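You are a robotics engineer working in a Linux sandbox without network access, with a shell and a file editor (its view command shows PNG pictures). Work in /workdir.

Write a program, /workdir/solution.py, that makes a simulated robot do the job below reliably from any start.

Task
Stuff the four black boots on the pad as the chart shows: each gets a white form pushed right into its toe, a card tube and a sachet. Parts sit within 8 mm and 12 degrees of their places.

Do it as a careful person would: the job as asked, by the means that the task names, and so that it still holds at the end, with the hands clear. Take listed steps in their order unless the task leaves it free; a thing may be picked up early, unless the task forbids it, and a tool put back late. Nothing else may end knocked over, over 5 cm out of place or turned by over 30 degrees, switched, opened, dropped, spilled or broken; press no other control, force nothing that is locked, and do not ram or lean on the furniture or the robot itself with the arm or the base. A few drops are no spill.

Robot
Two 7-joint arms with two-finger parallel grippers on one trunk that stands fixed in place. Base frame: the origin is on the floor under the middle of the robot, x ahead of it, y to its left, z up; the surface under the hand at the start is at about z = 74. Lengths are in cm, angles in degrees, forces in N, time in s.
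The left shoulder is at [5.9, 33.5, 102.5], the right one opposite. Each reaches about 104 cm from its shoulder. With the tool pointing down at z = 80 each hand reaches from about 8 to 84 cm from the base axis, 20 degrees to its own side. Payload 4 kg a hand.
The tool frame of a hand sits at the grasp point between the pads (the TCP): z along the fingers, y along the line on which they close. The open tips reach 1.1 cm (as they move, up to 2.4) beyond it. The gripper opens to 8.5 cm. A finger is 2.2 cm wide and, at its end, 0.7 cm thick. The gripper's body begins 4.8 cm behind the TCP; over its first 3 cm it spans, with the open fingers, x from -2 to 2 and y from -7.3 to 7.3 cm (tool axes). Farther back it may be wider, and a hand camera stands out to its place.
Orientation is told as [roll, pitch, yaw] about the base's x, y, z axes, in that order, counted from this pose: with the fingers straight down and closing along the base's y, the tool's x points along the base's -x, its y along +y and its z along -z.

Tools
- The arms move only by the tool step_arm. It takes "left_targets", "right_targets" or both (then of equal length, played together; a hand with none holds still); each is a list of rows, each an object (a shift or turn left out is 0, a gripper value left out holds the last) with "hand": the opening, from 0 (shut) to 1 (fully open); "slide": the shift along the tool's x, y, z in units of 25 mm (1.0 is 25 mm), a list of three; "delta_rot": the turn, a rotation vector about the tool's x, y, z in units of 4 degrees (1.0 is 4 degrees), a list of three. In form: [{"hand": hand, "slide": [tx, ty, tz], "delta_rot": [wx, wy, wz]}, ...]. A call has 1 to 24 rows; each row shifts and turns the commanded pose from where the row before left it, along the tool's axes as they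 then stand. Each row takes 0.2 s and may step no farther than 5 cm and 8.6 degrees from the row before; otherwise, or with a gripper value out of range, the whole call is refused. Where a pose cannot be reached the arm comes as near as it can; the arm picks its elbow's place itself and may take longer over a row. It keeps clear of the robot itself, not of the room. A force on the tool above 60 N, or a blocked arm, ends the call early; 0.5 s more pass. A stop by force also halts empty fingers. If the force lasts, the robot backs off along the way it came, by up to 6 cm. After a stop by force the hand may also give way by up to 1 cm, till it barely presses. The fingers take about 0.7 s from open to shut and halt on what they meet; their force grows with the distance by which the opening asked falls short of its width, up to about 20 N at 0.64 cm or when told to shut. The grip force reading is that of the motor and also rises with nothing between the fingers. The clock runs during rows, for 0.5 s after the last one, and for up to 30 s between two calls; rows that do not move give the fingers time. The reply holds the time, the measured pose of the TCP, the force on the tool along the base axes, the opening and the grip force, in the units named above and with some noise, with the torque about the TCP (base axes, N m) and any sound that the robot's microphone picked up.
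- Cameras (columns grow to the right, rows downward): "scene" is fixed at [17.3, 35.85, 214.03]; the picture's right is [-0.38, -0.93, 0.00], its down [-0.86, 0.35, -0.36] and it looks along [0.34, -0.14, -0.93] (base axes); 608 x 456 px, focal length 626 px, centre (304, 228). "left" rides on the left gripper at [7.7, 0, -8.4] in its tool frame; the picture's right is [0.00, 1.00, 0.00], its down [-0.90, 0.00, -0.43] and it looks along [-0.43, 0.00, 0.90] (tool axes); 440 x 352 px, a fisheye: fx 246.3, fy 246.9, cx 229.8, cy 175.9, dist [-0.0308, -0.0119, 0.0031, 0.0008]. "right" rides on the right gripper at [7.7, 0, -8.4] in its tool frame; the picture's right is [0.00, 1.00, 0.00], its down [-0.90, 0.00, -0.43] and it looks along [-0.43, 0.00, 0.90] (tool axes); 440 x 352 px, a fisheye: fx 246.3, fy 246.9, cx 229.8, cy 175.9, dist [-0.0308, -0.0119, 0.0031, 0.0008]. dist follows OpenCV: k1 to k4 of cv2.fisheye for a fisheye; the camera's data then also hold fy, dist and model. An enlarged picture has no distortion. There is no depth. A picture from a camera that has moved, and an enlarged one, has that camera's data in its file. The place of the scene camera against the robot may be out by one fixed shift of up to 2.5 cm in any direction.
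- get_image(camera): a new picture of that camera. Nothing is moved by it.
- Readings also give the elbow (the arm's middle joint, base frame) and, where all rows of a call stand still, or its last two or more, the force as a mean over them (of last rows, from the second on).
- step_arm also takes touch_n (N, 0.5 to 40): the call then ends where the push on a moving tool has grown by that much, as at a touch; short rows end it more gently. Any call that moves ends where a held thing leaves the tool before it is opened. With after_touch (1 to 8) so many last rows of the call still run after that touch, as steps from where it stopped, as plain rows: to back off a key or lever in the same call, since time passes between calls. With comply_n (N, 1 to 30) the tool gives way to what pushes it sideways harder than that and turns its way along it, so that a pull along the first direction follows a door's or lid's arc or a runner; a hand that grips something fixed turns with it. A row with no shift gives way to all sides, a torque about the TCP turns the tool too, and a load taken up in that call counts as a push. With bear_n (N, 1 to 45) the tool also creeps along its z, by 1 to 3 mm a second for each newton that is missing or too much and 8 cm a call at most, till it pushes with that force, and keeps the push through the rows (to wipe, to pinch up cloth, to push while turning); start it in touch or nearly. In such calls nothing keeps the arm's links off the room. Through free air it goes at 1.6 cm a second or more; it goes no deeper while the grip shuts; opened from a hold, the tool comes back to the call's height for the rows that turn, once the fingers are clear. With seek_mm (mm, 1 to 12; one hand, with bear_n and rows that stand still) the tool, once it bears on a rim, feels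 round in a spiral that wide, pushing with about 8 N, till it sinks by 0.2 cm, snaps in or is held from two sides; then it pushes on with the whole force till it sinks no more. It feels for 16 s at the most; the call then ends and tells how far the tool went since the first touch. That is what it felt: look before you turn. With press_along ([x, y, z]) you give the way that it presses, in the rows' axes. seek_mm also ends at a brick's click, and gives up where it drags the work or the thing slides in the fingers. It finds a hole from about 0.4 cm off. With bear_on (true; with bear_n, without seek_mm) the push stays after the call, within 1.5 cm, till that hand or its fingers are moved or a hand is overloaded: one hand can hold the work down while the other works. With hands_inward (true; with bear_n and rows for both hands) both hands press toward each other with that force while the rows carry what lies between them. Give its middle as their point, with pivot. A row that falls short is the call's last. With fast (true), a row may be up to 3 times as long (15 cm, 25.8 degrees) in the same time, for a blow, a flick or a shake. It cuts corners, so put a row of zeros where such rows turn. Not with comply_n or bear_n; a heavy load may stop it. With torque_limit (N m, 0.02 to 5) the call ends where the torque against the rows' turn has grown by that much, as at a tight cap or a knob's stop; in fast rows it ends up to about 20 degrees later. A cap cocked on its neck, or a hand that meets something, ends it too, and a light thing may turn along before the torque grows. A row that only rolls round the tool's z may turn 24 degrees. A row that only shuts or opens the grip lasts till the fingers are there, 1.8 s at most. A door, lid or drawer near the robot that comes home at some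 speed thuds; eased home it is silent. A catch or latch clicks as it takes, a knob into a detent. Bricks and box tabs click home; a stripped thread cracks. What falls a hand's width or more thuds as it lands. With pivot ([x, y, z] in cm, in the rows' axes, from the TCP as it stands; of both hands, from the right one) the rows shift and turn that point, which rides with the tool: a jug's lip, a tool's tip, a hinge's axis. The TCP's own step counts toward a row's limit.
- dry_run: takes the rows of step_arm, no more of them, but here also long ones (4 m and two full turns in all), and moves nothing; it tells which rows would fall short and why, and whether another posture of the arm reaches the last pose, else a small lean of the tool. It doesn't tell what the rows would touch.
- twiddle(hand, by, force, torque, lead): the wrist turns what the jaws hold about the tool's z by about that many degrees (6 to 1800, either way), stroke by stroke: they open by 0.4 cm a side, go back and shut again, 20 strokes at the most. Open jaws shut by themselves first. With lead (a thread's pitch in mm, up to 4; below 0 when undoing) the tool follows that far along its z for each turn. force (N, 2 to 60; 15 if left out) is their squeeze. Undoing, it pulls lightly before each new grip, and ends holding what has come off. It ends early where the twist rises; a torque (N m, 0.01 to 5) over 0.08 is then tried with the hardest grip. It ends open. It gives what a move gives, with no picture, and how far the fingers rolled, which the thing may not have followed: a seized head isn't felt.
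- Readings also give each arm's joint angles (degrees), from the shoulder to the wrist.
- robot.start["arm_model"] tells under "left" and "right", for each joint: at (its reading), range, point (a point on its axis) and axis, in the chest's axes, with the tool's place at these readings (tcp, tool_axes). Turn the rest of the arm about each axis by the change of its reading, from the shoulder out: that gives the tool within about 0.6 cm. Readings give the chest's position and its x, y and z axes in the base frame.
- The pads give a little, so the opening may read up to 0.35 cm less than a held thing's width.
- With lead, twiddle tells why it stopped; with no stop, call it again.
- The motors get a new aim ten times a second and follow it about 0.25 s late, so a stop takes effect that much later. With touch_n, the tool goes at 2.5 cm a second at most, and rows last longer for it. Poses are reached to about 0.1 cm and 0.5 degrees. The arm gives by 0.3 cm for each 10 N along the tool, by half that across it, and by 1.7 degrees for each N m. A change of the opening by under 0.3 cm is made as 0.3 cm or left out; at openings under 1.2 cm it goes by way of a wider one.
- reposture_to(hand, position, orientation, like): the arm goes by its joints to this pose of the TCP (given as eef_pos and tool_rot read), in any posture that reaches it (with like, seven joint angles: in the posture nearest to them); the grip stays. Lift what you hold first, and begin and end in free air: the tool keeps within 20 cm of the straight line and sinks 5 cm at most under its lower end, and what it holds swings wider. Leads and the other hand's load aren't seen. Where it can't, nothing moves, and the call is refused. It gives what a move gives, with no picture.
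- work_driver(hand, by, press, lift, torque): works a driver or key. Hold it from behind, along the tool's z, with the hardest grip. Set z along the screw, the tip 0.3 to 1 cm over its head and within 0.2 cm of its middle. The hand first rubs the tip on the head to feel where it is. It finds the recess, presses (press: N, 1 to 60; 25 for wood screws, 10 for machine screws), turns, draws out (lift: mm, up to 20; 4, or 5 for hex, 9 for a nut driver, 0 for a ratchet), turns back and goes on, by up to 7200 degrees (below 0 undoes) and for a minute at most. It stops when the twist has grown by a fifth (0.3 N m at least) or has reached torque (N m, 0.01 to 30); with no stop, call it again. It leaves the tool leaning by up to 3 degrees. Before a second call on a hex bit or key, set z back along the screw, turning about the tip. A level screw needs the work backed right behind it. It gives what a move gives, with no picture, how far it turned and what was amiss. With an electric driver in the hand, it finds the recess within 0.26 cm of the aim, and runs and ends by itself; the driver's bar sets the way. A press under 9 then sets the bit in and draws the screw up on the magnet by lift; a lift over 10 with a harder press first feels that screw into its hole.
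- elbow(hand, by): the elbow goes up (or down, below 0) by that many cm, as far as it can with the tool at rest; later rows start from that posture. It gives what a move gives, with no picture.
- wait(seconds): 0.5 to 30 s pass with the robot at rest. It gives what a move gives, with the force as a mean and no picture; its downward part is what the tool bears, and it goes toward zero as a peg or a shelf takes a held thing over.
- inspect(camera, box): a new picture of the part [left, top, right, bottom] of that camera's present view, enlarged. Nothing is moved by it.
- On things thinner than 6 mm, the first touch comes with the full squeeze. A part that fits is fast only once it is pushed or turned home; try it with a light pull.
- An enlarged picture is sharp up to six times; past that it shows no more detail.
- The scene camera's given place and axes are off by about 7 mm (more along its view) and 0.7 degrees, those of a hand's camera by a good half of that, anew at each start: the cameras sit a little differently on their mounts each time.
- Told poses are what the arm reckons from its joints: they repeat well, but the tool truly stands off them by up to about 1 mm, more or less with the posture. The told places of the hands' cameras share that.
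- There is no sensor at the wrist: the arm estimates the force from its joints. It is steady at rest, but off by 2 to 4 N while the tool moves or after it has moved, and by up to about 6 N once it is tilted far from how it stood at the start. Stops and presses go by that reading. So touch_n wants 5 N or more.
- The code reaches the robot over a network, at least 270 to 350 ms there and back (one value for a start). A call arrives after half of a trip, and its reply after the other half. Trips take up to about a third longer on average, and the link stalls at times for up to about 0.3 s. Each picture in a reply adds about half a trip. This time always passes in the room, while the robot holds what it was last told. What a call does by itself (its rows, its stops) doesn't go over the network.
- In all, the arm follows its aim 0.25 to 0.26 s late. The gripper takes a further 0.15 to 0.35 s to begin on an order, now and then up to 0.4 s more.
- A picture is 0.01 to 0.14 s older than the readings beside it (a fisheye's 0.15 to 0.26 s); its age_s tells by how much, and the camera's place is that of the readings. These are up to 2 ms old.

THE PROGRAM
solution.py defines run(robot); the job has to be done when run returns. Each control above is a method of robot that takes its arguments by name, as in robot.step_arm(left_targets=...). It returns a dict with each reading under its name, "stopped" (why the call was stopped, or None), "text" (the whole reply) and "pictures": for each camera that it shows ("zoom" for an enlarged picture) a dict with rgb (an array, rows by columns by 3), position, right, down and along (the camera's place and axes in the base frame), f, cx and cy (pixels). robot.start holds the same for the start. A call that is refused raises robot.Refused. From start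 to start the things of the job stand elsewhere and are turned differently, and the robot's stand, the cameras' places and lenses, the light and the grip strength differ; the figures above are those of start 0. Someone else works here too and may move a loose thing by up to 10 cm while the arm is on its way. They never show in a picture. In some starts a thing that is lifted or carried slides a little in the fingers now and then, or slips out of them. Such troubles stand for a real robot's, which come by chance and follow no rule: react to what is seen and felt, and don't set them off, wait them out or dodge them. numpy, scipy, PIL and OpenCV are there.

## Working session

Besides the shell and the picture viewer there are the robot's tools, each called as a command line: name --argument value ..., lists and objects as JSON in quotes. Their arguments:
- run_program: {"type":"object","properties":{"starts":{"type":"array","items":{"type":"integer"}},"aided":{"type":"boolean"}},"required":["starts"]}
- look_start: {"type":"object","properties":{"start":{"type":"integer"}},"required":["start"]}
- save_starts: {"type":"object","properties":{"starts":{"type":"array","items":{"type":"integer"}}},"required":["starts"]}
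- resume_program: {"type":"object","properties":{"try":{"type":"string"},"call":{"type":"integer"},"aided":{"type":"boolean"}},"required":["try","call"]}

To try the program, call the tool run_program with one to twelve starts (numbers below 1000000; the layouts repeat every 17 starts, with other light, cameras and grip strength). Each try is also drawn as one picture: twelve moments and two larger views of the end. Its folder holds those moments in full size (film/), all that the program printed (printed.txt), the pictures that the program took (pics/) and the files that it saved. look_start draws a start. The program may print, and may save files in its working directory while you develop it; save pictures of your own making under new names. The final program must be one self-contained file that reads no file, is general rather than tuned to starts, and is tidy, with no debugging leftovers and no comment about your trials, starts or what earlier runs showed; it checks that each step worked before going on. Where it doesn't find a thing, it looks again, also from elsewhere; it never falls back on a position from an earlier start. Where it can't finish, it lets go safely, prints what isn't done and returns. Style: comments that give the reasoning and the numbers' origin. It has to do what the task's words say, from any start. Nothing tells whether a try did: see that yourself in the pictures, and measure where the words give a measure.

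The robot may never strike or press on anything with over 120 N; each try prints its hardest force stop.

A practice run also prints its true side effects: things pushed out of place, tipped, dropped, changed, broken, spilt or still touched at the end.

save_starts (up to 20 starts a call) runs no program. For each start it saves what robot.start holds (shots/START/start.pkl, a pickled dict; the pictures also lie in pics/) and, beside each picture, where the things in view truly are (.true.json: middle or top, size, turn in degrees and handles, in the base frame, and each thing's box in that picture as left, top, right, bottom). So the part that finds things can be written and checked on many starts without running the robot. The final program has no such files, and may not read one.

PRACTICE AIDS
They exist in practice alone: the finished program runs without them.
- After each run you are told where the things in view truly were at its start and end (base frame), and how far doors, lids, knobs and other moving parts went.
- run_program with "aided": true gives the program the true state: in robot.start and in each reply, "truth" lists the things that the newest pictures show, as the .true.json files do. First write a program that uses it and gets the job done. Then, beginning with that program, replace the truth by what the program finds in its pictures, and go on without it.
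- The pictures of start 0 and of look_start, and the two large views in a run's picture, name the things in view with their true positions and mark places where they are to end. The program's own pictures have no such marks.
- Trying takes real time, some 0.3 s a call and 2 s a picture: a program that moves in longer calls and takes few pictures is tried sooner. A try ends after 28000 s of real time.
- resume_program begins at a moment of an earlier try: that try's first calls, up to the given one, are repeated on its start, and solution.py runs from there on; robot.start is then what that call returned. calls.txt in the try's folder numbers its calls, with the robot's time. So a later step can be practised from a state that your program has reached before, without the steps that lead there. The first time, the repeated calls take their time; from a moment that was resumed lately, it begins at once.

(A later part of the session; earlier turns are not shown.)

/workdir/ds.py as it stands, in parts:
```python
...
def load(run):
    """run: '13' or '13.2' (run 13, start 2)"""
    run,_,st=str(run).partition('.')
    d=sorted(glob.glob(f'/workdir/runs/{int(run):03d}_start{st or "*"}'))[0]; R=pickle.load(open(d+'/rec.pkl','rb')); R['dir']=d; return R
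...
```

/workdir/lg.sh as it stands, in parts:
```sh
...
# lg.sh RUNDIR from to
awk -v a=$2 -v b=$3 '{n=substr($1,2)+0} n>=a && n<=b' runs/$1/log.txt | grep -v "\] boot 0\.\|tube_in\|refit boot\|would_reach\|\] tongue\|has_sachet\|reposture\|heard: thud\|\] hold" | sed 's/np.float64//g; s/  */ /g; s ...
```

run_program --starts '[51,52,53,54,56,58,60,62,64,66,67]' --aided true

```text
start 51: the program ran to its end; ended at 1392 s after 660 calls; force stops 0; side effects: none; picture: runs/042_start51/film.png
truly, at the start (base frame, cm): marked boot pad middle [62.2, 16.5, 74.2], turned -90.0 degrees; left black boot middle [62.1, 34.7, 84.2], turned 0.0 degrees; right black boot middle [62.1, 23.5, 84.2], turned 0.0 degrees; left black boot middle [62.1, 9.5, 84.2], turned 0.0 degrees; right black boot middle [62.1, -1.7, 84.2], turned 0.0 degrees; white shoe form middle [50.1, 48.1, 78.9], turned 3.0 degrees; card tube middle [60.7, -14.5, 82.0], turned 77.0 degrees; silica gel sachet middle [44.3, -16.7, 77.1], turned -89.0 degrees; white shoe form middle [50.6, 61.2, 78.9], turned -5.0 degrees; card tube middle [70.3, -31.4, 82.0], turned -39.0 degrees; silica gel sachet middle [44.4, -23.9, 77.1], turned -89.0 degrees; white shoe form middle [69.2, 47.6, 78.9], turned -1.0 degrees; card tube middle [71.9, -14.5, 82.0], turned 111.0 degrees; silica gel sachet middle [49.3, -16.6, 77.1], turned -89.0 degrees; white shoe form middle [79.7, 59.1, 78.9], turned 7.0 degrees; card tube middle [94.4, -15.7, 82.0], turned 95.0 degrees
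truly, at the end (base frame, cm): marked boot pad middle [62.2, 16.5, 74.2], turned -90.0 degrees; left black boot middle [62.1, 34.7, 84.2], turned 0.0 degrees; right black boot middle [62.2, 23.6, 84.2], turned 0.0 degrees; left black boot middle [62.1, 9.5, 84.2], turned 0.0 degrees; right black boot middle [62.1, -1.7, 84.2], turned 0.0 degrees; card tube middle [70.4, -12.8, 76.7], turned 92.0 degrees; silica gel sachet middle [54.6, 9.4, 80.3], turned -180.0 degrees; white shoe form middle [66.1, 23.5, 81.4], turned 3.0 degrees; card tube middle [54.1, 23.3, 85.7], turned -10.0 degrees; white shoe form middle [66.1, 9.5, 81.4], turned -1.0 degrees; card tube middle [54.1, 34.9, 85.7], turned 96.0 degrees; white shoe form middle [66.1, -1.7, 81.4], turned 1.0 degrees; card tube middle [54.2, 9.5, 85.7], turned 88.0 degrees; silica gel sachet middle [49.4, -23.8, 77.1], turned -89.0 degrees; link plate middle [50.2, 76.6, 77.2], turned 0.0 degrees; link pin middle [49.5, 81.6, 77.4], turned -90.0 degrees
[206] Trouble: the tube slipped out.
[369] Trouble: the boot is not where it was.
[407] Trouble: the boot is not where it was.
[451] Trouble: the boot is not where it was.
[495] Trouble: the boot is not where it was.
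[530] Trouble: the boot is not where it was.
[659] Not done: boot 4 from the left, from the tube on.
cpu 88 calls 660 t 1391.5

start 52: the program ran to its end; ended at 1037 s after 501 calls; force stops 1, the hardest at 60 N; side effects: none; picture: runs/042_start52/film.png
truly, at the start (base frame, cm): marked boot pad middle [53.9, 26.7, 74.2], turned -91.0 degrees; left black boot middle [54.0, 44.9, 84.2], turned -1.0 degrees; right black boot middle [53.9, 33.7, 84.2], turned -1.0 degrees; left black boot middle [53.7, 19.7, 84.2], turned -1.0 degrees; right black boot middle [53.6, 8.5, 84.2], turned -1.0 degrees; white shoe form middle [41.8, 58.9, 78.9], turned -2.0 degrees; card tube middle [49.7, -7.9, 82.0], turned -117.0 degrees; silica gel sachet middle [35.8, -7.7, 77.1], turned -92.0 degrees; white shoe form middle [41.2, 73.1, 78.9], turned -20.0 degrees; card tube middle [70.1, -25.4, 82.0], turned -46.0 degrees; silica gel sachet middle [35.5, -14.9, 77.1], turned -92.0 degrees; white shoe form middle [62.5, 58.8, 78.9], turned 1.0 degrees; card tube middle [72.5, -12.2, 82.0], turned 126.0 degrees; silica gel sachet middle [40.7, -7.9, 77.1], turned -92.0 degrees; white shoe form middle [64.9, 69.7, 78.9], turned 19.0 degrees; card tube middle [61.4, -8.0, 82.0], turned -68.0 degrees
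truly, at the end (base frame, cm): marked boot pad middle [53.9, 26.7, 74.2], turned -91.0 degrees; left black boot middle [54.0, 44.9, 84.2], turned -1.0 degrees; right black boot middle [53.9, 33.7, 84.2], turned -1.0 degrees; left black boot middle [53.8, 19.8, 84.2], turned -1.0 degrees; right black boot middle [53.6, 8.5, 84.2], turned -1.0 degrees; card tube middle [46.0, 45.1, 85.7], turned -118.0 degrees; silica gel sachet middle [45.9, 8.6, 80.3], turned -180.0 degrees; white shoe form middle [57.6, 8.4, 81.4], turned 1.0 degrees; card tube middle [45.6, 8.5, 85.7], turned -46.0 degrees; card tube middle [45.9, 20.2, 85.7], turned 106.0 degrees; white shoe form middle [57.7, 19.8, 81.4], turned -2.0 degrees; card tube middle [45.8, 33.7, 85.7], turned -103.0 degrees; left sole middle [52.4, -50.9, 76.7], turned 0.0 degrees; link plate middle [40.2, 86.6, 77.2], turned 0.0 degrees
[140] Trouble: the form slipped out.
[281] Trouble: the tube slipped out.
[500] Done: each boot has its form, tube and sachet.
cpu 102 calls 501 t 1036.6

start 53: the program ran to its end; ended at 885 s after 440 calls; force stops 0; side effects: none; picture: runs/042_start53/film.png
truly, at the start (base frame, cm): marked boot pad middle [52.2, 16.2, 74.2], turned -95.0 degrees; left black boot middle [53.5, 34.3, 84.2], turned -5.0 degrees; right black boot middle [52.6, 23.2, 84.2], turned -5.0 degrees; left black boot middle [51.5, 9.2, 84.2], turned -5.0 degrees; right black boot middle [50.7, -2.0, 84.2], turned -5.0 degrees; white shoe form middle [40.5, 48.5, 78.9], turned -7.0 degrees; card tube middle [56.0, -20.3, 82.0], turned -129.0 degrees; silica gel sachet middle [42.3, -16.2, 77.1], turned -89.0 degrees; white shoe form middle [42.0, 58.7, 78.9], turned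 -5.0 degrees; card tube middle [53.7, -36.7, 82.0], turned -65.0 degrees; silica gel sachet middle [42.4, -23.4, 77.1], turned -89.0 degrees; white shoe form middle [62.5, 48.4, 78.9], turned -6.0 degrees; card tube middle [66.3, -17.5, 82.0], turned -128.0 degrees; silica gel sachet middle [47.3, -16.1, 77.1], turned -89.0 degrees; white shoe form middle [65.4, 62.0, 78.9], turned 16.0 degrees; card tube middle [62.8, -29.8, 82.0], turned 161.0 degrees
truly, at the end (base frame, cm): marked boot pad middle [52.2, 16.2, 74.2], turned -95.0 degrees; left black boot middle [53.5, 34.3, 84.2], turned -5.0 degrees; right black boot middle [52.6, 23.2, 84.2], turned -5.0 degrees; left black boot middle [51.5, 9.2, 84.2], turned -5.0 degrees; right black boot middle [50.7, -1.9, 84.2], turned -5.0 degrees; card tube middle [45.4, 35.2, 85.7], turned -146.0 degrees; silica gel sachet middle [43.0, -1.4, 80.3], turned 177.0 degrees; white shoe form middle [56.5, 22.9, 81.4], turned -4.0 degrees; card tube middle [42.6, -1.4, 85.7], turned -69.0 degrees; white shoe form middle [55.2, 9.1, 81.4], turned -4.0 degrees; card tube middle [44.8, 23.8, 85.7], turned -147.0 degrees; white shoe form middle [54.5, -2.1, 81.4], turned -4.0 degrees; card tube middle [43.8, 9.9, 85.7], turned 160.0 degrees; link plate middle [40.2, 76.6, 77.2], turned 0.0 degrees; left sole middle [52.4, -60.9, 76.7], turned 0.0 degrees; size plug middle [47.7, 76.8, 76.3], turned -90.0 degrees
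[439] Done: each boot has its form, tube and sachet.
cpu 65 calls 440 t 884.8

start 54: the program ran to its end; ended at 864 s after 433 calls; force stops 0; side effects: none; picture: runs/042_start54/film.png
truly, at the start (base frame, cm): marked boot pad middle [49.9, 15.7, 74.2], turned -88.0 degrees; left black boot middle [49.3, 33.8, 84.2], turned 2.0 degrees; right black boot middle [49.6, 22.7, 84.2], turned 2.0 degrees; left black boot middle [50.0, 8.6, 84.2], turned 2.0 degrees; right black boot middle [50.3, -2.5, 84.2], turned 2.0 degrees; white shoe form middle [42.0, 47.6, 78.9], turned 7.0 degrees; card tube middle [54.2, -16.6, 82.0], turned -111.0 degrees; silica gel sachet middle [39.4, -17.9, 77.1], turned -102.0 degrees; white shoe form middle [42.4, 62.3, 78.9], turned -1.0 degrees; card tube middle [63.4, -31.1, 82.0], turned -89.0 degrees; silica gel sachet middle [38.0, -25.0, 77.1], turned -102.0 degrees; white shoe form middle [65.0, 47.4, 78.9], turned -2.0 degrees; card tube middle [71.7, -10.7, 82.0], turned 166.0 degrees; silica gel sachet middle [44.3, -18.9, 77.1], turned -102.0 degrees; white shoe form middle [68.8, 60.9, 78.9], turned 4.0 degrees; card tube middle [73.7, -20.0, 82.0], turned 107.0 degrees
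truly, at the end (base frame, cm): marked boot pad middle [49.9, 15.7, 74.2], turned -88.0 degrees; left black boot middle [49.3, 33.8, 84.2], turned 2.0 degrees; right black boot middle [49.7, 22.7, 84.2], turned 2.0 degrees; left black boot middle [50.1, 8.7, 84.2], turned 2.0 degrees; right black boot middle [50.4, -2.3, 84.2], turned 0.0 degrees; white shoe form middle [54.3, -2.3, 81.4], turned 1.0 degrees; card tube middle [41.3, 33.6, 85.7], turned -103.0 degrees; silica gel sachet middle [42.7, -2.5, 80.3], turned -180.0 degrees; card tube middle [42.4, -2.4, 85.7], turned -89.0 degrees; card tube middle [41.7, 22.4, 85.7], turned -162.0 degrees; white shoe form middle [53.9, 8.7, 81.4], turned 2.0 degrees; card tube middle [42.0, 8.3, 85.7], turned 106.0 degrees; link plate middle [40.2, 76.6, 77.2], turned 0.0 degrees; left sole middle [52.4, -60.9, 76.7], turned 0.0 degrees; size plug middle [47.7, 76.8, 76.3], turned -90.0 degrees; thumb screw middle [47.7, 86.0, 77.4], turned -90.0 degrees
[432] Done: each boot has its form, tube and sachet.
cpu 82 calls 433 t 863.1

start 56: the program ran to its end; ended at 865 s after 439 calls; force stops 0; side effects: none; picture: runs/042_start56/film.png
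truly, at the start (base frame, cm): marked boot pad middle [57.2, 11.8, 74.2], turned -92.0 degrees; left black boot middle [57.8, 30.0, 84.2], turned -2.0 degrees; right black boot middle [57.4, 18.8, 84.2], turned -2.0 degrees; left black boot middle [56.9, 4.8, 84.2], turned -2.0 degrees; right black boot middle [56.5, -6.3, 84.2], turned -2.0 degrees; white shoe form middle [46.9, 43.0, 78.9], turned 3.0 degrees; card tube middle [80.6, -16.3, 82.0], turned -4.0 degrees; silica gel sachet middle [50.1, -19.1, 77.1], turned -90.0 degrees; white shoe form middle [46.2, 57.1, 78.9], turned 3.0 degrees; card tube middle [61.9, -38.5, 82.0], turned 13.0 degrees; silica gel sachet middle [50.2, -26.3, 77.1], turned -90.0 degrees; white shoe form middle [66.2, 44.3, 78.9], turned 0.0 degrees; card tube middle [82.4, -28.1, 82.0], turned -163.0 degrees; silica gel sachet middle [55.1, -19.0, 77.1], turned -90.0 degrees; white shoe form middle [67.5, 55.0, 78.9], turned -3.0 degrees; card tube middle [64.0, -23.1, 82.0], turned -104.0 degrees
truly, at the end (base frame, cm): marked boot pad middle [57.2, 11.9, 74.2], turned -92.0 degrees; left black boot middle [57.8, 30.1, 84.2], turned -3.0 degrees; right black boot middle [57.4, 19.0, 84.2], turned -3.0 degrees; left black boot middle [56.9, 5.0, 84.2], turned -3.0 degrees; right black boot middle [56.5, -6.1, 84.2], turned -3.0 degrees; white shoe form middle [60.5, -6.3, 81.4], turned -3.0 degrees; card tube middle [49.5, 19.1, 85.7], turned 9.0 degrees; silica gel sachet middle [48.9, -5.6, 80.3], turned -3.0 degrees; card tube middle [49.0, 5.4, 85.7], turned 10.0 degrees; card tube middle [48.5, -5.6, 85.7], turned 164.0 degrees; white shoe form middle [60.8, 4.8, 81.4], turned -3.0 degrees; card tube middle [49.9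, 30.6, 85.7], turned -107.0 degrees; link plate middle [45.2, 71.6, 77.2], turned 0.0 degrees; thumb screw middle [52.7, 81.0, 77.4], turned -90.0 degrees; steel thimble middle [52.7, 76.3, 76.4], turned -90.0 degrees; left sole middle [57.4, -65.9, 76.7], turned 0.0 degrees
[83] Trouble: the form slipped out.
[438] Done: each boot has its form, tube and sachet.
cpu 77 calls 439 t 864.2

start 58: the program ran to its end; ended at 787 s after 411 calls; force stops 0; side effects: none; picture: runs/042_start58/film.png
truly, at the start (base frame, cm): marked boot pad middle [59.5, 17.1, 74.2], turned -90.0 degrees; left black boot middle [59.3, 35.3, 84.2], turned 0.0 degrees; right black boot middle [59.4, 24.1, 84.2], turned 0.0 degrees; left black boot middle [59.5, 10.1, 84.2], turned 0.0 degrees; right black boot middle [59.6, -1.1, 84.2], turned 0.0 degrees; white shoe form middle [51.3, 48.3, 78.9], turned 1.0 degrees; card tube middle [72.6, -15.3, 82.0], turned -163.0 degrees; silica gel sachet middle [48.0, -18.3, 77.1], turned -76.0 degrees; white shoe form middle [52.1, 58.5, 78.9], turned -7.0 degrees; card tube middle [63.0, -28.2, 82.0], turned -94.0 degrees; silica gel sachet middle [49.8, -25.2, 77.1], turned -76.0 degrees; white shoe form middle [71.7, 47.2, 78.9], turned 0.0 degrees; card tube middle [83.2, -11.9, 82.0], turned 82.0 degrees; silica gel sachet middle [52.8, -17.0, 77.1], turned -76.0 degrees; white shoe form middle [72.8, 61.0, 78.9], turned 6.0 degrees; card tube middle [82.4, -20.7, 82.0], turned -158.0 degrees
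truly, at the end (base frame, cm): marked boot pad middle [59.6, 17.1, 74.2], turned -90.0 degrees; left black boot middle [59.4, 35.4, 84.2], turned -1.0 degrees; right black boot middle [59.4, 24.2, 84.2], turned 0.0 degrees; left black boot middle [59.5, 10.1, 84.2], turned 0.0 degrees; right black boot middle [59.6, -1.1, 84.2], turned 0.0 degrees; card tube middle [51.1, 35.8, 85.7], turned -165.0 degrees; silica gel sachet middle [51.8, -1.1, 80.3], turned -180.0 degrees; card tube middle [51.3, 24.1, 85.7], turned -108.0 degrees; white shoe form middle [63.4, 10.2, 81.4], turned 0.0 degrees; card tube middle [51.7, 10.4, 85.7], turned 8.0 degrees; white shoe form middle [63.4, -1.0, 81.4], turned 1.0 degrees; card tube middle [51.4, -1.0, 85.7], turned 158.0 degrees; link plate middle [50.2, 76.6, 77.2], turned 0.0 degrees; link pin middle [49.5, 81.6, 77.4], turned -90.0 degrees; size plug middle [57.7, 76.8, 76.3], turned -90.0 degrees; link pin middle [49.5, 86.2, 77.4], turned -90.0 degrees
[410] Done: each boot has its form, tube and sachet.
cpu 58 calls 411 t 786.0

start 60: the program ran to its end; ended at 806 s after 405 calls; force stops 0; side effects: none; picture: runs/042_start60/film.png
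truly, at the start (base frame, cm): marked boot pad middle [53.9, 21.8, 74.2], turned -87.0 degrees; left black boot middle [52.9, 39.9, 84.2], turned 3.0 degrees; right black boot middle [53.5, 28.8, 84.2], turned 3.0 degrees; left black boot middle [54.1, 14.8, 84.2], turned 3.0 degrees; right black boot middle [54.6, 3.6, 84.2], turned 3.0 degrees; white shoe form middle [46.7, 53.0, 78.9], turned -1.0 degrees; card tube middle [66.6, -11.9, 82.0], turned -79.0 degrees; silica gel sachet middle [42.0, -13.1, 77.1], turned -60.0 degrees; white shoe form middle [46.1, 67.1, 78.9], turned 2.0 degrees; card tube middle [63.4, -23.3, 82.0], turned 99.0 degrees; silica gel sachet middle [45.5, -19.3, 77.1], turned -60.0 degrees; white shoe form middle [68.4, 53.7, 78.9], turned 1.0 degrees; card tube middle [77.6, -4.5, 82.0], turned 178.0 degrees; silica gel sachet middle [46.3, -10.6, 77.1], turned -60.0 degrees; white shoe form middle [66.4, 68.1, 78.9], turned 24.0 degrees; card tube middle [81.2, -13.4, 82.0], turned -50.0 degrees
truly, at the end (base frame, cm): marked boot pad middle [53.9, 21.8, 74.2], turned -87.0 degrees; left black boot middle [53.0, 39.9, 84.2], turned 3.0 degrees; right black boot middle [53.5, 28.9, 84.2], turned 2.0 degrees; left black boot middle [54.1, 14.8, 84.2], turned 2.0 degrees; right black boot middle [54.7, 3.6, 84.2], turned 3.0 degrees; white shoe form middle [57.5, 28.9, 81.4], turned 4.0 degrees; card tube middle [45.1, 39.9, 85.7], turned -93.0 degrees; white shoe form middle [56.9, 40.2, 81.4], turned 1.0 degrees; card tube middle [46.2, 14.6, 85.7], turned 102.0 degrees; white shoe form middle [58.6, 3.7, 81.4], turned 4.0 degrees; card tube middle [45.3, 28.5, 85.7], turned 167.0 degrees; silica gel sachet middle [47.0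, 3.2, 80.3], turned -177.0 degrees; white shoe form middle [58.0, 15.1, 81.4], turned 2.0 degrees; card tube middle [46.6, 3.2, 85.7], turned -74.0 degrees; link plate middle [45.2, 81.6, 77.2], turned 0.0 degrees; left sole middle [57.4, -55.9, 76.7], turned 0.0 degrees
[404] Done: each boot has its form, tube and sachet.
cpu 62 calls 405 t 805.0

start 62: the program ran to its end; ended at 843 s after 421 calls; force stops 0; side effects: none; picture: runs/042_start62/film.png
truly, at the start (base frame, cm): marked boot pad middle [55.0, 16.6, 74.2], turned -90.0 degrees; left black boot middle [54.9, 34.7, 84.2], turned 0.0 degrees; right black boot middle [54.9, 23.6, 84.2], turned 0.0 degrees; left black boot middle [54.9, 9.5, 84.2], turned 0.0 degrees; right black boot middle [54.9, -1.6, 84.2], turned 0.0 degrees; white shoe form middle [42.1, 48.4, 78.9], turned -3.0 degrees; card tube middle [54.2, -19.6, 82.0], turned -83.0 degrees; silica gel sachet middle [40.5, -16.7, 77.1], turned -101.0 degrees; white shoe form middle [41.5, 59.6, 78.9], turned -7.0 degrees; card tube middle [63.0, -21.1, 82.0], turned -173.0 degrees; silica gel sachet middle [39.1, -23.8, 77.1], turned -101.0 degrees; white shoe form middle [62.5, 47.0, 78.9], turned -4.0 degrees; card tube middle [62.8, -12.4, 82.0], turned -137.0 degrees; silica gel sachet middle [45.4, -17.7, 77.1], turned -101.0 degrees; white shoe form middle [62.7, 58.4, 78.9], turned -5.0 degrees; card tube middle [62.2, -36.2, 82.0], turned -24.0 degrees
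truly, at the end (base frame, cm): marked boot pad middle [55.0, 16.6, 74.2], turned -90.0 degrees; left black boot middle [55.0, 34.8, 84.2], turned 0.0 degrees; right black boot middle [55.0, 23.7, 84.2], turned -1.0 degrees; left black boot middle [55.0, 9.7, 84.2], turned -1.0 degrees; right black boot middle [54.9, -1.6, 84.2], turned 0.0 degrees; white shoe form middle [58.8, 23.5, 81.4], turned 0.0 degrees; card tube middle [47.1, 23.7, 85.7], turned -114.0 degrees; silica gel sachet middle [46.6, -1.8, 80.3], turned 179.0 degrees; white shoe form middle [58.9, 34.8, 81.4], turned -1.0 degrees; card tube middle [47.0, 10.0, 85.7], turned -173.0 degrees; white shoe form middle [58.9, 9.7, 81.4], turned -2.0 degrees; card tube middle [47.0, 34.9, 85.7], turned -137.0 degrees; white shoe form middle [58.9, -1.7, 81.4], turned 2.0 degrees; card tube middle [46.8, -1.6, 85.7], turned -23.0 degrees; link plate middle [40.2, 76.6, 77.2], turned 0.0 degrees; left sole middle [52.5, -60.9, 76.7], turned 0.0 degrees
[420] Done: each boot has its form, tube and sachet.
cpu 65 calls 421 t 842.0

start 64: the program ran to its end; ended at 797 s after 409 calls; force stops 0; side effects: none; picture: runs/042_start64/film.png
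truly, at the start (base frame, cm): marked boot pad middle [62.7, 20.4, 74.2], turned -96.0 degrees; left black boot middle [64.4, 38.5, 84.2], turned -6.0 degrees; right black boot middle [63.3, 27.4, 84.2], turned -6.0 degrees; left black boot middle [61.9, 13.4, 84.2], turned -6.0 degrees; right black boot middle [60.9, 2.3, 84.2], turned -6.0 degrees; white shoe form middle [51.0, 52.6, 78.9], turned 2.0 degrees; card tube middle [64.7, -13.0, 82.0], turned 173.0 degrees; silica gel sachet middle [48.4, -13.1, 77.1], turned -85.0 degrees; white shoe form middle [50.4, 61.8, 78.9], turned -2.0 degrees; card tube middle [61.6, -32.4, 82.0], turned -7.0 degrees; silica gel sachet middle [49.0, -20.3, 77.1], turned -85.0 degrees; white shoe form middle [71.7, 53.3, 78.9], turned -8.0 degrees; card tube middle [83.6, -12.8, 82.0], turned -150.0 degrees; silica gel sachet middle [53.4, -12.7, 77.1], turned -85.0 degrees; white shoe form middle [68.9, 68.4, 78.9], turned 33.0 degrees; card tube middle [78.8, -26.8, 82.0], turned 1.0 degrees
truly, at the end (base frame, cm): marked boot pad middle [62.7, 20.4, 74.2], turned -96.0 degrees; left black boot middle [64.3, 38.8, 84.2], turned -8.0 degrees; right black boot middle [63.4, 27.5, 84.2], turned -6.0 degrees; left black boot middle [62.2, 13.4, 84.2], turned -5.0 degrees; right black boot middle [60.9, 2.3, 84.2], turned -6.0 degrees; white shoe form middle [68.2, 38.3, 81.4], turned -8.0 degrees; card tube middle [56.5, 40.0, 85.7], turned 150.0 degrees; silica gel sachet middle [53.1, 3.1, 80.3], turned 175.0 degrees; white shoe form middle [67.3, 27.0, 81.4], turned -5.0 degrees; card tube middle [55.4, 28.4, 85.7], turned -14.0 degrees; white shoe form middle [64.9, 1.9, 81.4], turned -4.0 degrees; card tube middle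 [52.8, 3.2, 85.7], turned 174.0 degrees; white shoe form middle [65.9, 13.0, 81.4], turned -3.0 degrees; card tube middle [54.4, 14.1, 85.7], turned 25.0 degrees; link plate middle [50.2, 81.6, 77.2], turned 0.0 degrees
[408] Done: each boot has its form, tube and sachet.
cpu 57 calls 409 t 796.4

start 66: the program ran to its end; ended at 785 s after 407 calls; force stops 0; side effects: none; picture: runs/042_start66/film.png
truly, at the start (base frame, cm): marked boot pad middle [51.0, 22.4, 74.2], turned -89.0 degrees; left black boot middle [50.7, 40.5, 84.2], turned 1.0 degrees; right black boot middle [50.9, 29.4, 84.2], turned 1.0 degrees; left black boot middle [51.0, 15.4, 84.2], turned 1.0 degrees; right black boot middle [51.2, 4.2, 84.2], turned 1.0 degrees; white shoe form middle [43.1, 52.9, 78.9], turned 1.0 degrees; card tube middle [58.7, -12.0, 82.0], turned -122.0 degrees; silica gel sachet middle [34.2, -7.9, 77.1], turned -92.0 degrees; white shoe form middle [40.4, 62.9, 78.9], turned 1.0 degrees; card tube middle [47.8, -24.2, 82.0], turned 28.0 degrees; silica gel sachet middle [34.0, -15.1, 77.1], turned -92.0 degrees; white shoe form middle [68.0, 53.3, 78.9], turned 2.0 degrees; card tube middle [71.8, -4.6, 82.0], turned -73.0 degrees; silica gel sachet middle [39.2, -8.0, 77.1], turned -92.0 degrees; white shoe form middle [61.2, 65.5, 78.9], turned -26.0 degrees; card tube middle [65.9, -28.6, 82.0], turned 87.0 degrees
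truly, at the end (base frame, cm): marked boot pad middle [51.1, 22.4, 74.2], turned -89.0 degrees; left black boot middle [50.8, 40.6, 84.2], turned 1.0 degrees; right black boot middle [50.9, 29.4, 84.2], turned 1.0 degrees; left black boot middle [51.1, 15.4, 84.2], turned 1.0 degrees; right black boot middle [51.2, 4.2, 84.2], turned 1.0 degrees; white shoe form middle [55.0, 29.5, 81.4], turned 3.0 degrees; card tube middle [42.9, 40.5, 85.7], turned -105.0 degrees; silica gel sachet middle [43.7, 4.0, 80.3], turned -177.0 degrees; white shoe form middle [54.8, 40.6, 81.4], turned -1.0 degrees; card tube middle [43.2, 15.3, 85.7], turned 88.0 degrees; white shoe form middle [54.8, 15.6, 81.4], turned 1.0 degrees; card tube middle [42.8, 29.2, 85.7], turned -87.0 degrees; white shoe form middle [55.1, 4.4, 81.4], turned 2.0 degrees; card tube middle [43.3, 4.1, 85.7], turned 84.0 degrees; left sole middle [52.5, -55.9, 76.7], turned 0.0 degrees; size plug middle [47.7, 81.8, 76.3], turned -90.0 degrees
[406] Done: each boot has its form, tube and sachet.
cpu 57 calls 407 t 784.7

start 67: the program ran to its end; ended at 787 s after 403 calls; force stops 0; side effects: none; picture: runs/042_start67/film.png
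truly, at the start (base frame, cm): marked boot pad middle [64.7, 21.0, 74.2], turned -90.0 degrees; left black boot middle [64.6, 39.2, 84.2], turned 0.0 degrees; right black boot middle [64.6, 28.0, 84.2], turned 0.0 degrees; left black boot middle [64.6, 14.0, 84.2], turned 0.0 degrees; right black boot middle [64.6, 2.8, 84.2], turned 0.0 degrees; white shoe form middle [51.0, 51.2, 78.9], turned 1.0 degrees; card tube middle [65.9, -13.8, 82.0], turned -68.0 degrees; silica gel sachet middle [49.3, -11.7, 77.1], turned -85.0 degrees; white shoe form middle [50.9, 65.6, 78.9], turned -4.0 degrees; card tube middle [60.5, -30.2, 82.0], turned 170.0 degrees; silica gel sachet middle [49.9, -18.8, 77.1], turned -85.0 degrees; white shoe form middle [74.1, 52.2, 78.9], turned -7.0 degrees; card tube middle [78.8, -11.0, 82.0], turned 14.0 degrees; silica gel sachet middle [54.2, -11.2, 77.1], turned -85.0 degrees; white shoe form middle [68.8, 63.2, 78.9], turned 1.0 degrees; card tube middle [87.8, -24.0, 82.0], turned 34.0 degrees
truly, at the end (base frame, cm): marked boot pad middle [64.7, 21.0, 74.2], turned -90.0 degrees; left black boot middle [64.6, 39.3, 84.2], turned -1.0 degrees; right black boot middle [64.6, 28.1, 84.2], turned 0.0 degrees; left black boot middle [64.6, 14.0, 84.2], turned 0.0 degrees; right black boot middle [64.6, 2.9, 84.2], turned 0.0 degrees; card tube middle [56.7, 39.6, 85.7], turned -70.0 degrees; silica gel sachet middle [57.0, 2.9, 80.3], turned 180.0 degrees; card tube middle [56.7, 13.9, 85.7], turned -161.0 degrees; white shoe form middle [68.5, 2.8, 81.4], turned 1.0 degrees; card tube middle [56.6, 28.2, 85.7], turned -1.0 degrees; white shoe form middle [68.6, 13.8, 81.4], turned 0.0 degrees; card tube middle [56.6, 2.9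, 85.7], turned 5.0 degrees; link plate middle [50.2, 81.6, 77.2], turned 0.0 degrees
[402] Done: each boot has its form, tube and sachet.
cpu 53 calls 403 t 786.7
```

```bash
cd /workdir; f(){ awk -v a=$2 -v b=$3 '{n=substr($1,2)+0} n>=a && n<=b' runs/$1/log.txt | grep -v "\] boot 0\.\|tube_in\|refit boot\|\] tongue\|has_sachet" | sed 's/np.float64//g; s/  */ /g; s/\[ /[/g' | cut -c1-210; }; f 042_start51 195 410; echo; grep -n "stopped\|PRINT" runs/042_start52/log.txt | cut -c1-250
```

```text
[200] refit tube 0.86 [60.69 -14.48 82. ] 0.0 err [-0.01 0.02] yaw 77.0 tilt 0
[200] refit tube 0.86 [60.69 -14.48 82. ] 0.0 err [-0.01 0.02] yaw 77.0 tilt 0
[204] took tube left gap 5.34 tilt 20
[206] tube_step.bring_tube stopped: stopped in row 8 (left hand): the held thing left the tool; the commanded pose is now the 
[206] tube_step.bring_tube said: ['heard: thud']
[206] PRINT Trouble: the tube slipped out.
[208] recover said: ['left hand out of reach, approached as far as the arm can: row 4 (row 4: joint 4 at its end (1 is at the shoulder); short by 1.1 cm and 0.0 degrees)']
[212] reposture [-64.2, 20.5, -34.8, 63.0, 12.9, 89.8, -6.7] [-38.3, 17.1, 7.2, 64.2, -3.0, 89.0, 4.7]
[226] rummage [58.77 -12.5 97.71] tube[71.9 -14.4 82. ]0.61[0. 0. 1.]
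[230] reposture [-54.8, 18.1, -18.5, 63.7, 6.0, 88.9, -2.0] [-38.1, 16.9, 7.1, 64.4, -2.7, 88.8, 4.6]
[237] refit tube 0.80 [71.91 -14.5 82. ] -15.0 err [0.01 -0. ] yaw 111.0 tilt 0
[237] refit tube 0.80 [71.91 -14.5 82. ] -15.0 err [0.01 -0. ] yaw 111.0 tilt 0
[241] took tube left gap 5.42 tilt 30
[244] hold 0.75 0.75/0.74 [-3.65 0. 7.17] gap 5.42 err [0.03 -0.11] yaw 95.0 tilt 2 boot ((0.8928229094801572), array([-0.1 , 0.09]))
[259] reposture [-22.9, 18.1, 31.3, 64.7, -11.2, 89.9, 11.1] [-37.2, 17.1, 8.7, 64.2, -3.4, 89.1, 5.0]
[263] refit tube 0.84 [70.3 -31.36 82. ] 0.0 err [-0. 0.04] yaw -39.0 tilt 0
[263] refit tube 0.84 [70.3 -31.36 82. ] 0.0 err [0. 0.04] yaw -39.0 tilt 0
[267] took tube right gap 5.42 tilt 30
[270] hold 0.65 0.65/0.65 [-3.65 0. 7.17] gap 5.42 err [-0.04 0.09] yaw -10.0 tilt 1 boot ((0.8542355616690328), array([-0.16, 0.03]))
[280] reposture [-29.1, 17.4, 21.3, 64.8, -7.8, 88.9, 8.5] [-37.8, 16.9, 7.9, 64.3, -3.2, 88.8, 5.1]
[290] reposture [-36.9, 16.8, 9.3, 64.6, -3.7, 88.6, 5.4] [-36.9, 16.9, 9.3, 64.6, -3.7, 88.6, 5.4]
[294] refit tube 0.82 [94.45 -15.59 82. ] 0.0 err [0.05 0.11] yaw 95.0 tilt 0
[294] refit tube 0.82 [94.45 -15.59 82. ] 0.0 err [0.05 0.11] yaw 95.0 tilt 0
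[298] took tube right gap 5.5 tilt 50
[301] hold 0.72 0.72/0.72 [-5.59 0. 5.54] gap 5.5 err [0.05 0.04] yaw 80.0 tilt 2 boot ((0.8001076764319115), array([-0.1 , 0.12]))
[328] rummage [49.74 -23.37 0. ]
[335] reposture [112.7, -18.7, 146.5, 65.1, 11.0, 88.9, -3.1] [-38.0, 17.0, 7.6, 64.3, -3.1, 88.9, 4.9]
[344] reposture [-37.2, 16.9, 8.9, 64.5, -3.6, 88.7, 5.2] [-37.1, 16.9, 8.9, 64.5, -3.6, 88.7, 5.2]
[352] rummage [75.74 -23.52 0. ] tube[70.6 -12.8 76.8]0.70[-1. 0. 0.]
[356] reposture [-30.4, 49.7, -22.1, 21.6, 24.1, 70.3, -4.3] [-12.3, 7.1, -14.4, 76.4, 1.8, 96.7, -1.8]
[361] refit tube 0.70 [70.54 -12.91 76.76] 91.9 err [-0.06 -0.01] yaw 92.0 tilt 90
[361] refit tube 0.70 [70.54 -12.91 76.76] 91.9 err [-0.06 -0.01] yaw 92.0 tilt 90
[365] took tube right gap 5.5 tilt 35
[369] PRINT Trouble: the boot is not where it was.
[391] recover.rummage said: ['right hand out of reach, approached as far as the arm can: row 1']
[392] rummage [70.54 -12.91 76.76] tube[70.7 -12.8 76.8]0.70[-1. 0. 0.]
[399] refit tube 0.65 [70.57 -12.85 76.76] 91.7 err [-0.13 0.05] yaw 92.0 tilt 90
[399] refit tube 0.65 [70.57 -12.85 76.76] 91.7 err [-0.13 0.05] yaw 92.0 tilt 90
[403] took tube right gap 5.5 tilt 35
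[407] PRINT Trouble: the boot is not where it was.

34:[140] bring_form.take stopped: stopped in row 5 (left hand): the held thing left the tool; the commanded pose is now the 
35:[140] PRINT Trouble: the form slipped out.
37:[156] inspect.unwind stopped: stopped in row 4 (left hand): the force on the tool passed its limit at 60 N (the readings
155:[281] bring_tube.take stopped: stopped in row 3 (left hand): the held thing left the tool; the commanded pose is now the 
157:[281] PRINT Trouble: the tube slipped out.
379:[500] PRINT Done: each boot has its form, tube and sachet.
```

```bash
cd /workdir; python ds.py 42.51 301,361,369,407,451,495 3 1.1 0.7; python - <<'E'
import ds,numpy as np
R=ds.load('42.52')
for e in R['log']:
    if 138<=e['n']<=166:
        r=e['read']; print(e['n'],e['name'][:8],e['tag'],r['left_eef_pos'],r['left_tool_rot'],r['left_ft_force'],r['left_finger_gap'],r['left_elbow'],r['left_joint angles'],(r['stopped'] or '')[:40])
    if e['n']==156: print(e['read']['stopped'],e['read']['right_eef_pos'],e['read']['right_elbow'])
E
sed -n 30,45p runs/042_start52/log.txt | cut -c1-300
```

```text
138 step_arm bring_form.take [56.5, 68.65, 83.0] [-54.4, 32.7, 97.4] [1.0, -1.6, -3.2] 2.59 [3.01, 73.38, 113.78] [-93.0, 75.2, -59.8, 97.0, -14.5, 15.1, 151.9] 
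139 step_arm take.grip [56.47, 68.67, 83.03] [-54.7, 32.6, 97.3] [0.1, -2.2, -1.3] 0.67 [2.9, 73.5, 113.59] [-93.2, 75.4, -60.0, 97.1, -14.4, 14.9, 152.1] 
140 step_arm bring_form.take [56.46, 68.63, 88.94] [-54.4, 32.6, 97.5] [3.7, -1.7, -3.3] 0.0 [2.81, 71.6, 119.0] [-93.5, 67.7, -61.3, 97.4, -15.9, 18.5, 146.7] stopped in row 5 (left hand): the held t
141 step_arm recover.grip [56.46, 68.63, 88.93] [-54.4, 32.6, 97.5] [3.7, -1.8, -3.3] 1.18 [2.69, 71.61, 118.89] [-93.5, 67.7, -61.3, 97.4, -15.9, 18.5, 146.7] 
142 step_arm recover [53.92, 69.25, 93.45] [-54.3, 32.6, 97.6] [1.7, -2.9, -3.5] 1.18 [0.31, 69.51, 122.7] [-97.6, 62.1, -63.0, 98.1, -16.3, 23.6, 143.7] 
143 dry_run rummage.would_reach [53.92, 69.25, 93.45] [-54.3, 32.6, 97.6] [1.7, -2.9, -3.5] 1.18 [0.31, 69.51, 122.7] [-97.6, 62.1, -63.0, 98.1, -16.3, 23.6, 143.7] 
144 step_arm recover.rummage [62.14, 67.97, 98.15] [0.0, 25.6, -148.0] [1.0, -1.2, -0.1] 8.51 [27.1, 43.61, 137.29] [-25.5, 33.9, 11.3, 77.7, -10.1, 43.7, 7.2] 
145 get_imag recover.rummage [62.14, 67.97, 98.15] [0.0, 25.6, -148.0] [1.0, -1.2, -0.1] 8.51 [27.1, 43.61, 137.29] [-25.5, 33.9, 11.3, 77.7, -10.1, 43.7, 7.2] 
146 dry_run rummage.would_reach [62.14, 67.97, 98.15] [0.0, 25.6, -148.0] [1.0, -1.2, -0.1] 8.51 [27.1, 43.61, 137.29] [-25.5, 33.9, 11.3, 77.7, -10.1, 43.7, 7.2] 
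147 step_arm recover.rummage [51.36, 69.7, 98.09] [-0.3, 59.9, 179.7] [2.3, -2.7, -2.6] 8.51 [-3.11, 65.28, 127.9] [-104.1, 53.7, -69.0, 109.4, -15.1, 8.7, 78.4] 
148 step_arm recover.rummage [51.39, 69.78, 90.88] [0.0, 60.0, 180.0] [3.0, -1.5, -1.2] 8.51 [-3.01, 69.49, 121.41] [-102.5, 64.1, -66.4, 111.8, -10.1, 1.0, 82.4] 
149 get_imag recover.rummage [51.39, 69.78, 90.88] [0.0, 60.0, 180.0] [3.0, -1.5, -1.2] 8.51 [-3.01, 69.49, 121.41] [-102.5, 64.1, -66.4, 111.8, -10.1, 1.0, 82.4] 
150 dry_run rummage.would_reach [51.39, 69.78, 90.88] [0.0, 60.0, 180.0] [3.0, -1.5, -1.2] 8.51 [-3.01, 69.49, 121.41] [-102.5, 64.1, -66.4, 111.8, -10.1, 1.0, 82.4] 
151 step_arm recover.rummage [67.2, 56.49, 97.99] [-0.3, 59.7, -80.2] [-0.3, -0.5, 0.8] 8.51 [42.41, 34.48, 123.49] [-1.5, 60.1, -10.8, 49.2, -114.4, -94.7, 65.4] 
152 step_arm recover.rummage [67.31, 56.36, 90.92] [-0.2, 59.6, -80.1] [0.2, 1.3, 0.5] 8.51 [44.08, 34.6, 120.31] [-1.5, 65.1, -10.8, 51.8, -113.9, -91.0, 58.7] 
153 get_imag recover.rummage [67.31, 56.36, 90.92] [-0.2, 59.6, -80.1] [0.2, 1.3, 0.5] 8.51 [44.08, 34.6, 120.31] [-1.5, 65.1, -10.8, 51.8, -113.9, -91.0, 58.7] 
154 step_arm inspect.unwind [66.27, 56.33, 116.99] [0.0, 59.8, -80.0] [-0.2, 0.5, -1.1] 8.51 [40.08, 33.31, 127.11] [0.4, 54.4, -10.1, 26.1, -110.4, -107.8, 91.2] 
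155 step_arm inspect.unwind [98.36, 38.84, 143.64] [131.6, 58.4, -35.3] [-4.6, -0.3, -1.8] 8.55 [39.81, 31.2, 127.49] [4.1, 53.4, 7.2, 26.9, -62.9, -20.5, 37.2] 
156 step_arm inspect.unwind [98.74, 35.17, 143.8] [135.8, 64.1, -39.6] [-14.6, -8.1, -8.8] 8.66 [38.7, 32.09, 129.01] [2.5, 50.8, 4.4, 29.9, -43.1, -11.7, 22.9] stopped in row 4 (left hand): the force 
stopped in row 4 (left hand): the force on the tool passed its limit at 60 N (the readings are from after the stop); the commanded pose is now the measured one [41.95, -65.97, 116.98] [15.21, -41.4, 142.7]
157 repostur inspect.unwind [42.0, 32.97, 117.05] [0.0, 0.2, 179.9] [2.3, -0.2, -0.5] 8.51 [10.72, 34.29, 144.3] [-9.3, 6.8, -10.8, 76.6, 1.3, 96.6, -1.2] 
158 dry_run inspect.would_reach [42.0, 32.97, 117.05] [0.0, 0.2, 179.9] [2.3, -0.2, -0.5] 8.51 [10.72, 34.29, 144.3] [-9.3, 6.8, -10.8, 76.6, 1.3, 96.6, -1.2] 
159 step_arm form_step.inspect [43.21, 20.94, 99.11] [0.1, 25.3, 162.1] [2.4, 0.1, -0.1] 8.51 [5.91, 33.59, 144.6] [-1.9, 0.2, -19.4, 123.5, -0.4, 31.0, 0.7] 
160 get_imag form_step.inspect [43.21, 20.94, 99.11] [0.1, 25.3, 162.1] [2.4, 0.1, -0.1] 8.51 [5.91, 33.59, 144.6] [-1.9, 0.2, -19.4, 123.5, -0.4, 31.0, 0.7] 
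161 dry_run approach.would_reach [43.21, 20.94, 99.11] [0.1, 25.3, 162.1] [2.4, 0.1, -0.1] 8.51 [5.91, 33.59, 144.6] [-1.9, 0.2, -19.4, 123.5, -0.4, 31.0, 0.7] 
162 step_arm bring_form.approach [48.73, 73.34, 99.39] [-57.7, 36.8, 89.4] [3.9, -3.1, -2.0] 2.63 [13.3, 61.28, 132.81] [-74.4, 44.0, -4.4, 86.1, -66.0, 74.1, 175.6] 
163 step_arm bring_form.approach [48.82, 73.43, 87.18] [-57.8, 36.8, 89.2] [2.4, -1.9, -2.2] 2.63 [3.9, 70.4, 121.69] [-92.3, 63.3, -37.0, 87.1, -44.1, 49.7, 175.5] 
164 get_imag bring_form.approach [48.82, 73.43, 87.18] [-57.8, 36.8, 89.2] [2.4, -1.9, -2.2] 2.63 [3.9, 70.4, 121.69] [-92.3, 63.3, -37.0, 87.1, -44.1, 49.7, 175.5] 
165 step_arm bring_form.approach [48.91, 73.33, 87.07] [-57.6, 36.8, 89.4] [2.7, -2.1, -2.3] 2.63 [3.48, 70.52, 121.38] [-92.7, 63.8, -38.1, 87.2, -42.8, 48.9, 174.6] 
166 step_arm bring_form.take [57.27, 70.03, 82.84] [-57.6, 36.8, 89.4] [2.5, -1.4, -3.0] 2.63 [4.6, 74.09, 111.61] [-90.8, 78.3, -57.4, 85.4, -17.6, 31.1, 156.2] 
[132] boot 0.73 [46.89 19.86 91.  ] -1.1 err [0.04 0.03] yaw -1.0 tilt 0
[132] tongue None 11
[136] refit form 0.66 [64.93 69.76 77.  ] 19.3 err [0.03 0.06] yaw 19.0 tilt 3
[136] refit form 0.66 [64.93 69.76 77.  ] 19.3 err [0.03 0.06] yaw 19.0 tilt 3
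[140] bring_form.take stopped: stopped in row 5 (left hand): the held thing left the tool; the commanded pose is now the 
[140] PRINT Trouble: the form slipped out.
[153] rummage [64.94 69.74 81.16] form[65.8 70.3 77. ]0.57[0. 0. 1.]
[156] inspect.unwind stopped: stopped in row 4 (left hand): the force on the tool passed its limit at 60 N (the readings
[156] inspect.unwind said: ['stops so far: 1, the hardest at 60 N']
[157] reposture [2.5, 50.8, 4.4, 29.9, -43.1, -11.7, 22.9] [-9.3, 6.8, -10.8, 76.6, 1.3, 96.6, -1.2]
[157] inspect.unwind said: ['stops so far: 1, the hardest at 60 N']
[159] form_step.inspect said: ['stops so far: 1, the hardest at 60 N']
[160] boot 0.70 [46.88 19.86 91.  ] -1.0 err [0.03 0.04] yaw -1.0 tilt 0
[160] tongue None 9
[162] bring_form.approach said: ['stops so far: 1, the hardest at 60 N']
[163] bring_form.approach said: ['stops so far: 1, the hardest at 60 N']
```

View /workdir/v/a.png

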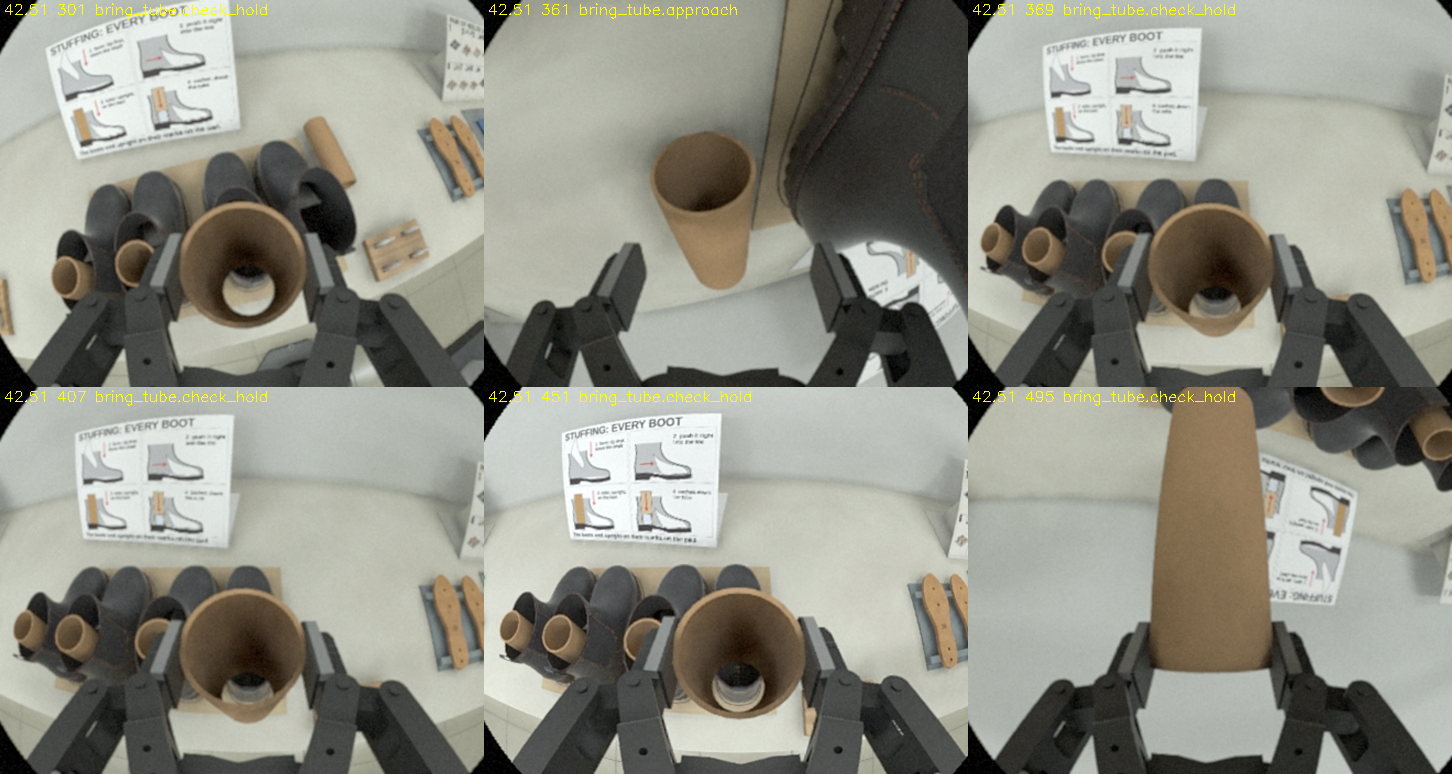

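```bash
cd /workdir; python - <<'E'
import pickle,numpy as np,cv2,glob
ims=[]
for st in (0,1,2,4,13,16):
    S=pickle.load(open(f'shots/{st}/start.pkl','rb')); p=S['pictures']['scene']
    im=np.ascontiguousarray(p['rgb'][...,::-1]).copy()
    def pr(P):
        d=np.array(P)-p['position']; return (int(p['cx']+p['f']*d@p['right']/(d@p['along'])),int(p['cy']+p['f']*d@p['down']/(d@p['along'])))
    for x in (30,40,90,100,110,120):
        for y in (70,-45):
            a,b=pr((x,y,74)),pr((x,y-14,74)); cv2.line(im,a,b,(0,0,255),1); cv2.putText(im,str(x),b,0,0.4,(0,255,255),1)
    import json
    T=json.load(open(glob.glob(f'shots/{st}/pics/*scene.true.json')[0]))['things']
    cv2.putText(im,f"{st} pad {T[0]['centre']}",(5,15),0,0.5,(0,255,255),1); ims.append(im)
cv2.imwrite('v/a.png',np.vstack([np.hstack(ims[:3]),np.hstack(ims[3:])]))
E
grep -n "def behind" -A14 src/d_view.py; grep -n "def shows" -A10 src/d_view.py; grep -n "^def fit" -A48 src/d_view.py
```

```text
63:    def behind(self, points):
64-        """The same view without what a convex thing with these points hides."""
65-        view, hidden = copy.copy(self), np.zeros(self.free.shape, np.uint8)
66-        cv2.fillConvexPoly(hidden, cv2.convexHull(self.project(points).round().astype(np.int32)), 1)
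67-        view.free = self.free & (cv2.dilate(hidden, np.ones((11, 11), np.uint8)) == 0)
68-        return view
69-
70-    def shows(self, pixels):
71-        u, v = np.moveaxis(pixels.round().astype(int), -1, 0)
72-        return self.free[v.clip(0, self.free.shape[0] - 1), u.clip(0, self.free.shape[1] - 1)]
73-
74-    def sample(self, pixels):
75-        q = pixels.astype(np.float32).reshape(len(pixels), -1, 2)
76-        return cv2.remap(self.tone, q, None, cv2.INTER_LINEAR, borderMode=cv2.BORDER_REPLICATE).reshape(
77-            *pixels.shape[:-1], 3)
70:    def shows(self, pixels):
71-        u, v = np.moveaxis(pixels.round().astype(int), -1, 0)
72-        return self.free[v.clip(0, self.free.shape[0] - 1), u.clip(0, self.free.shape[1] - 1)]
73-
74-    def sample(self, pixels):
75-        q = pixels.astype(np.float32).reshape(len(pixels), -1, 2)
76-        return cv2.remap(self.tone, q, None, cv2.INTER_LINEAR, borderMode=cv2.BORDER_REPLICATE).reshape(
77-            *pixels.shape[:-1], 3)
78-
79-
80-# Things are found by their outlines. An outline is an array of edge elements, each four vectors: a point, the
171:def fit(shape, views, guess, spread, pivot):
172-    """Move a shape's outline onto the edges in the views. Gives its pose and how well it then matches.
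173-
174-    spread says how far the thing may be from the guess, in cm along and degrees about the pivot's axes.
175-    """
176-    scale, rest = np.diag(spread)[np.nonzero(spread)], inv(pivot) @ guess
177-
178-    def placed(x):
179-        change, M = x @ scale, np.tile(np.eye(4), (*x.shape[:-1], 1, 1))
180-        M[..., :3, :3], M[..., :3, 3] = Rotation.from_rotvec(change[..., 3:], degrees=True).as_matrix(), change[..., :3]
181-        return pivot @ M @ rest
182-
183-    def outlines(M):
184-        seen = [(view, seen_as(shape, M, view)) for view in views]
185-        return [(view, edges) for view, edges in seen if len(edges)]
186-
187-    def settle(x):
188-        for reach in (5, 3, 2):
189-            M = placed(x)
190-            seen = [(view, edges[:, 0], *find_edges(view, carried(M, edges), reach)) for view, edges in outlines(M)]
191-
192-            def misses(dx):
193-                M = placed(x + dx)
194-                return np.concatenate([weight * dot(view.project(put(M, points)) - pixels, across)
195-                                       for view, points, across, pixels, weight in seen] + [0.4 * (x + dx)])
196-
197-            x = x + least_squares(misses, 0 * x, loss="cauchy", f_scale=reach / 6, max_nfev=10).x
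198-        return placed(x), match(shape, views, placed(x))
199-
200-    # Shadows and seams give false edges, so the whole range is tried roughly before the best places are settled.
201-    tries = np.random.default_rng(0).uniform(-1.2, 1.2, (min(3000, 40 ** len(scale)), len(scale)))
202-    poses, rough = placed(tries), np.zeros(len(tries))
203-    for view, edges in outlines(guess):
204-        edges = edges[::1 + len(edges) // 70]
205-        across = 2 * in_picture(view, carried(guess, edges))[2][:, None]
206-        at = view.project((poses[:, :3, :3] @ edges[:, 0].T + poses[:, :3, 3:]).transpose(2, 0, 1))
207-        found = contrast(view, edges[:, 3], at + across, at - across)
208-        rough += (found / (abs(found) + 10)).mean(0)
209-    starts = [0 * tries[0]]
210-    for _ in range(3):
211-        starts.append(tries[rough.argmax()])
212-        rough[norm(tries - starts[-1]) < 0.35] = -9
213-    return max(map(settle, starts), key=lambda result: result[1])
214-
215-
216-def match(shape, views, M):
217-    """How well the pictures bear out the shape at this pose, from 0 to 1."""
218-    scores = []
219-    for view in views:
```

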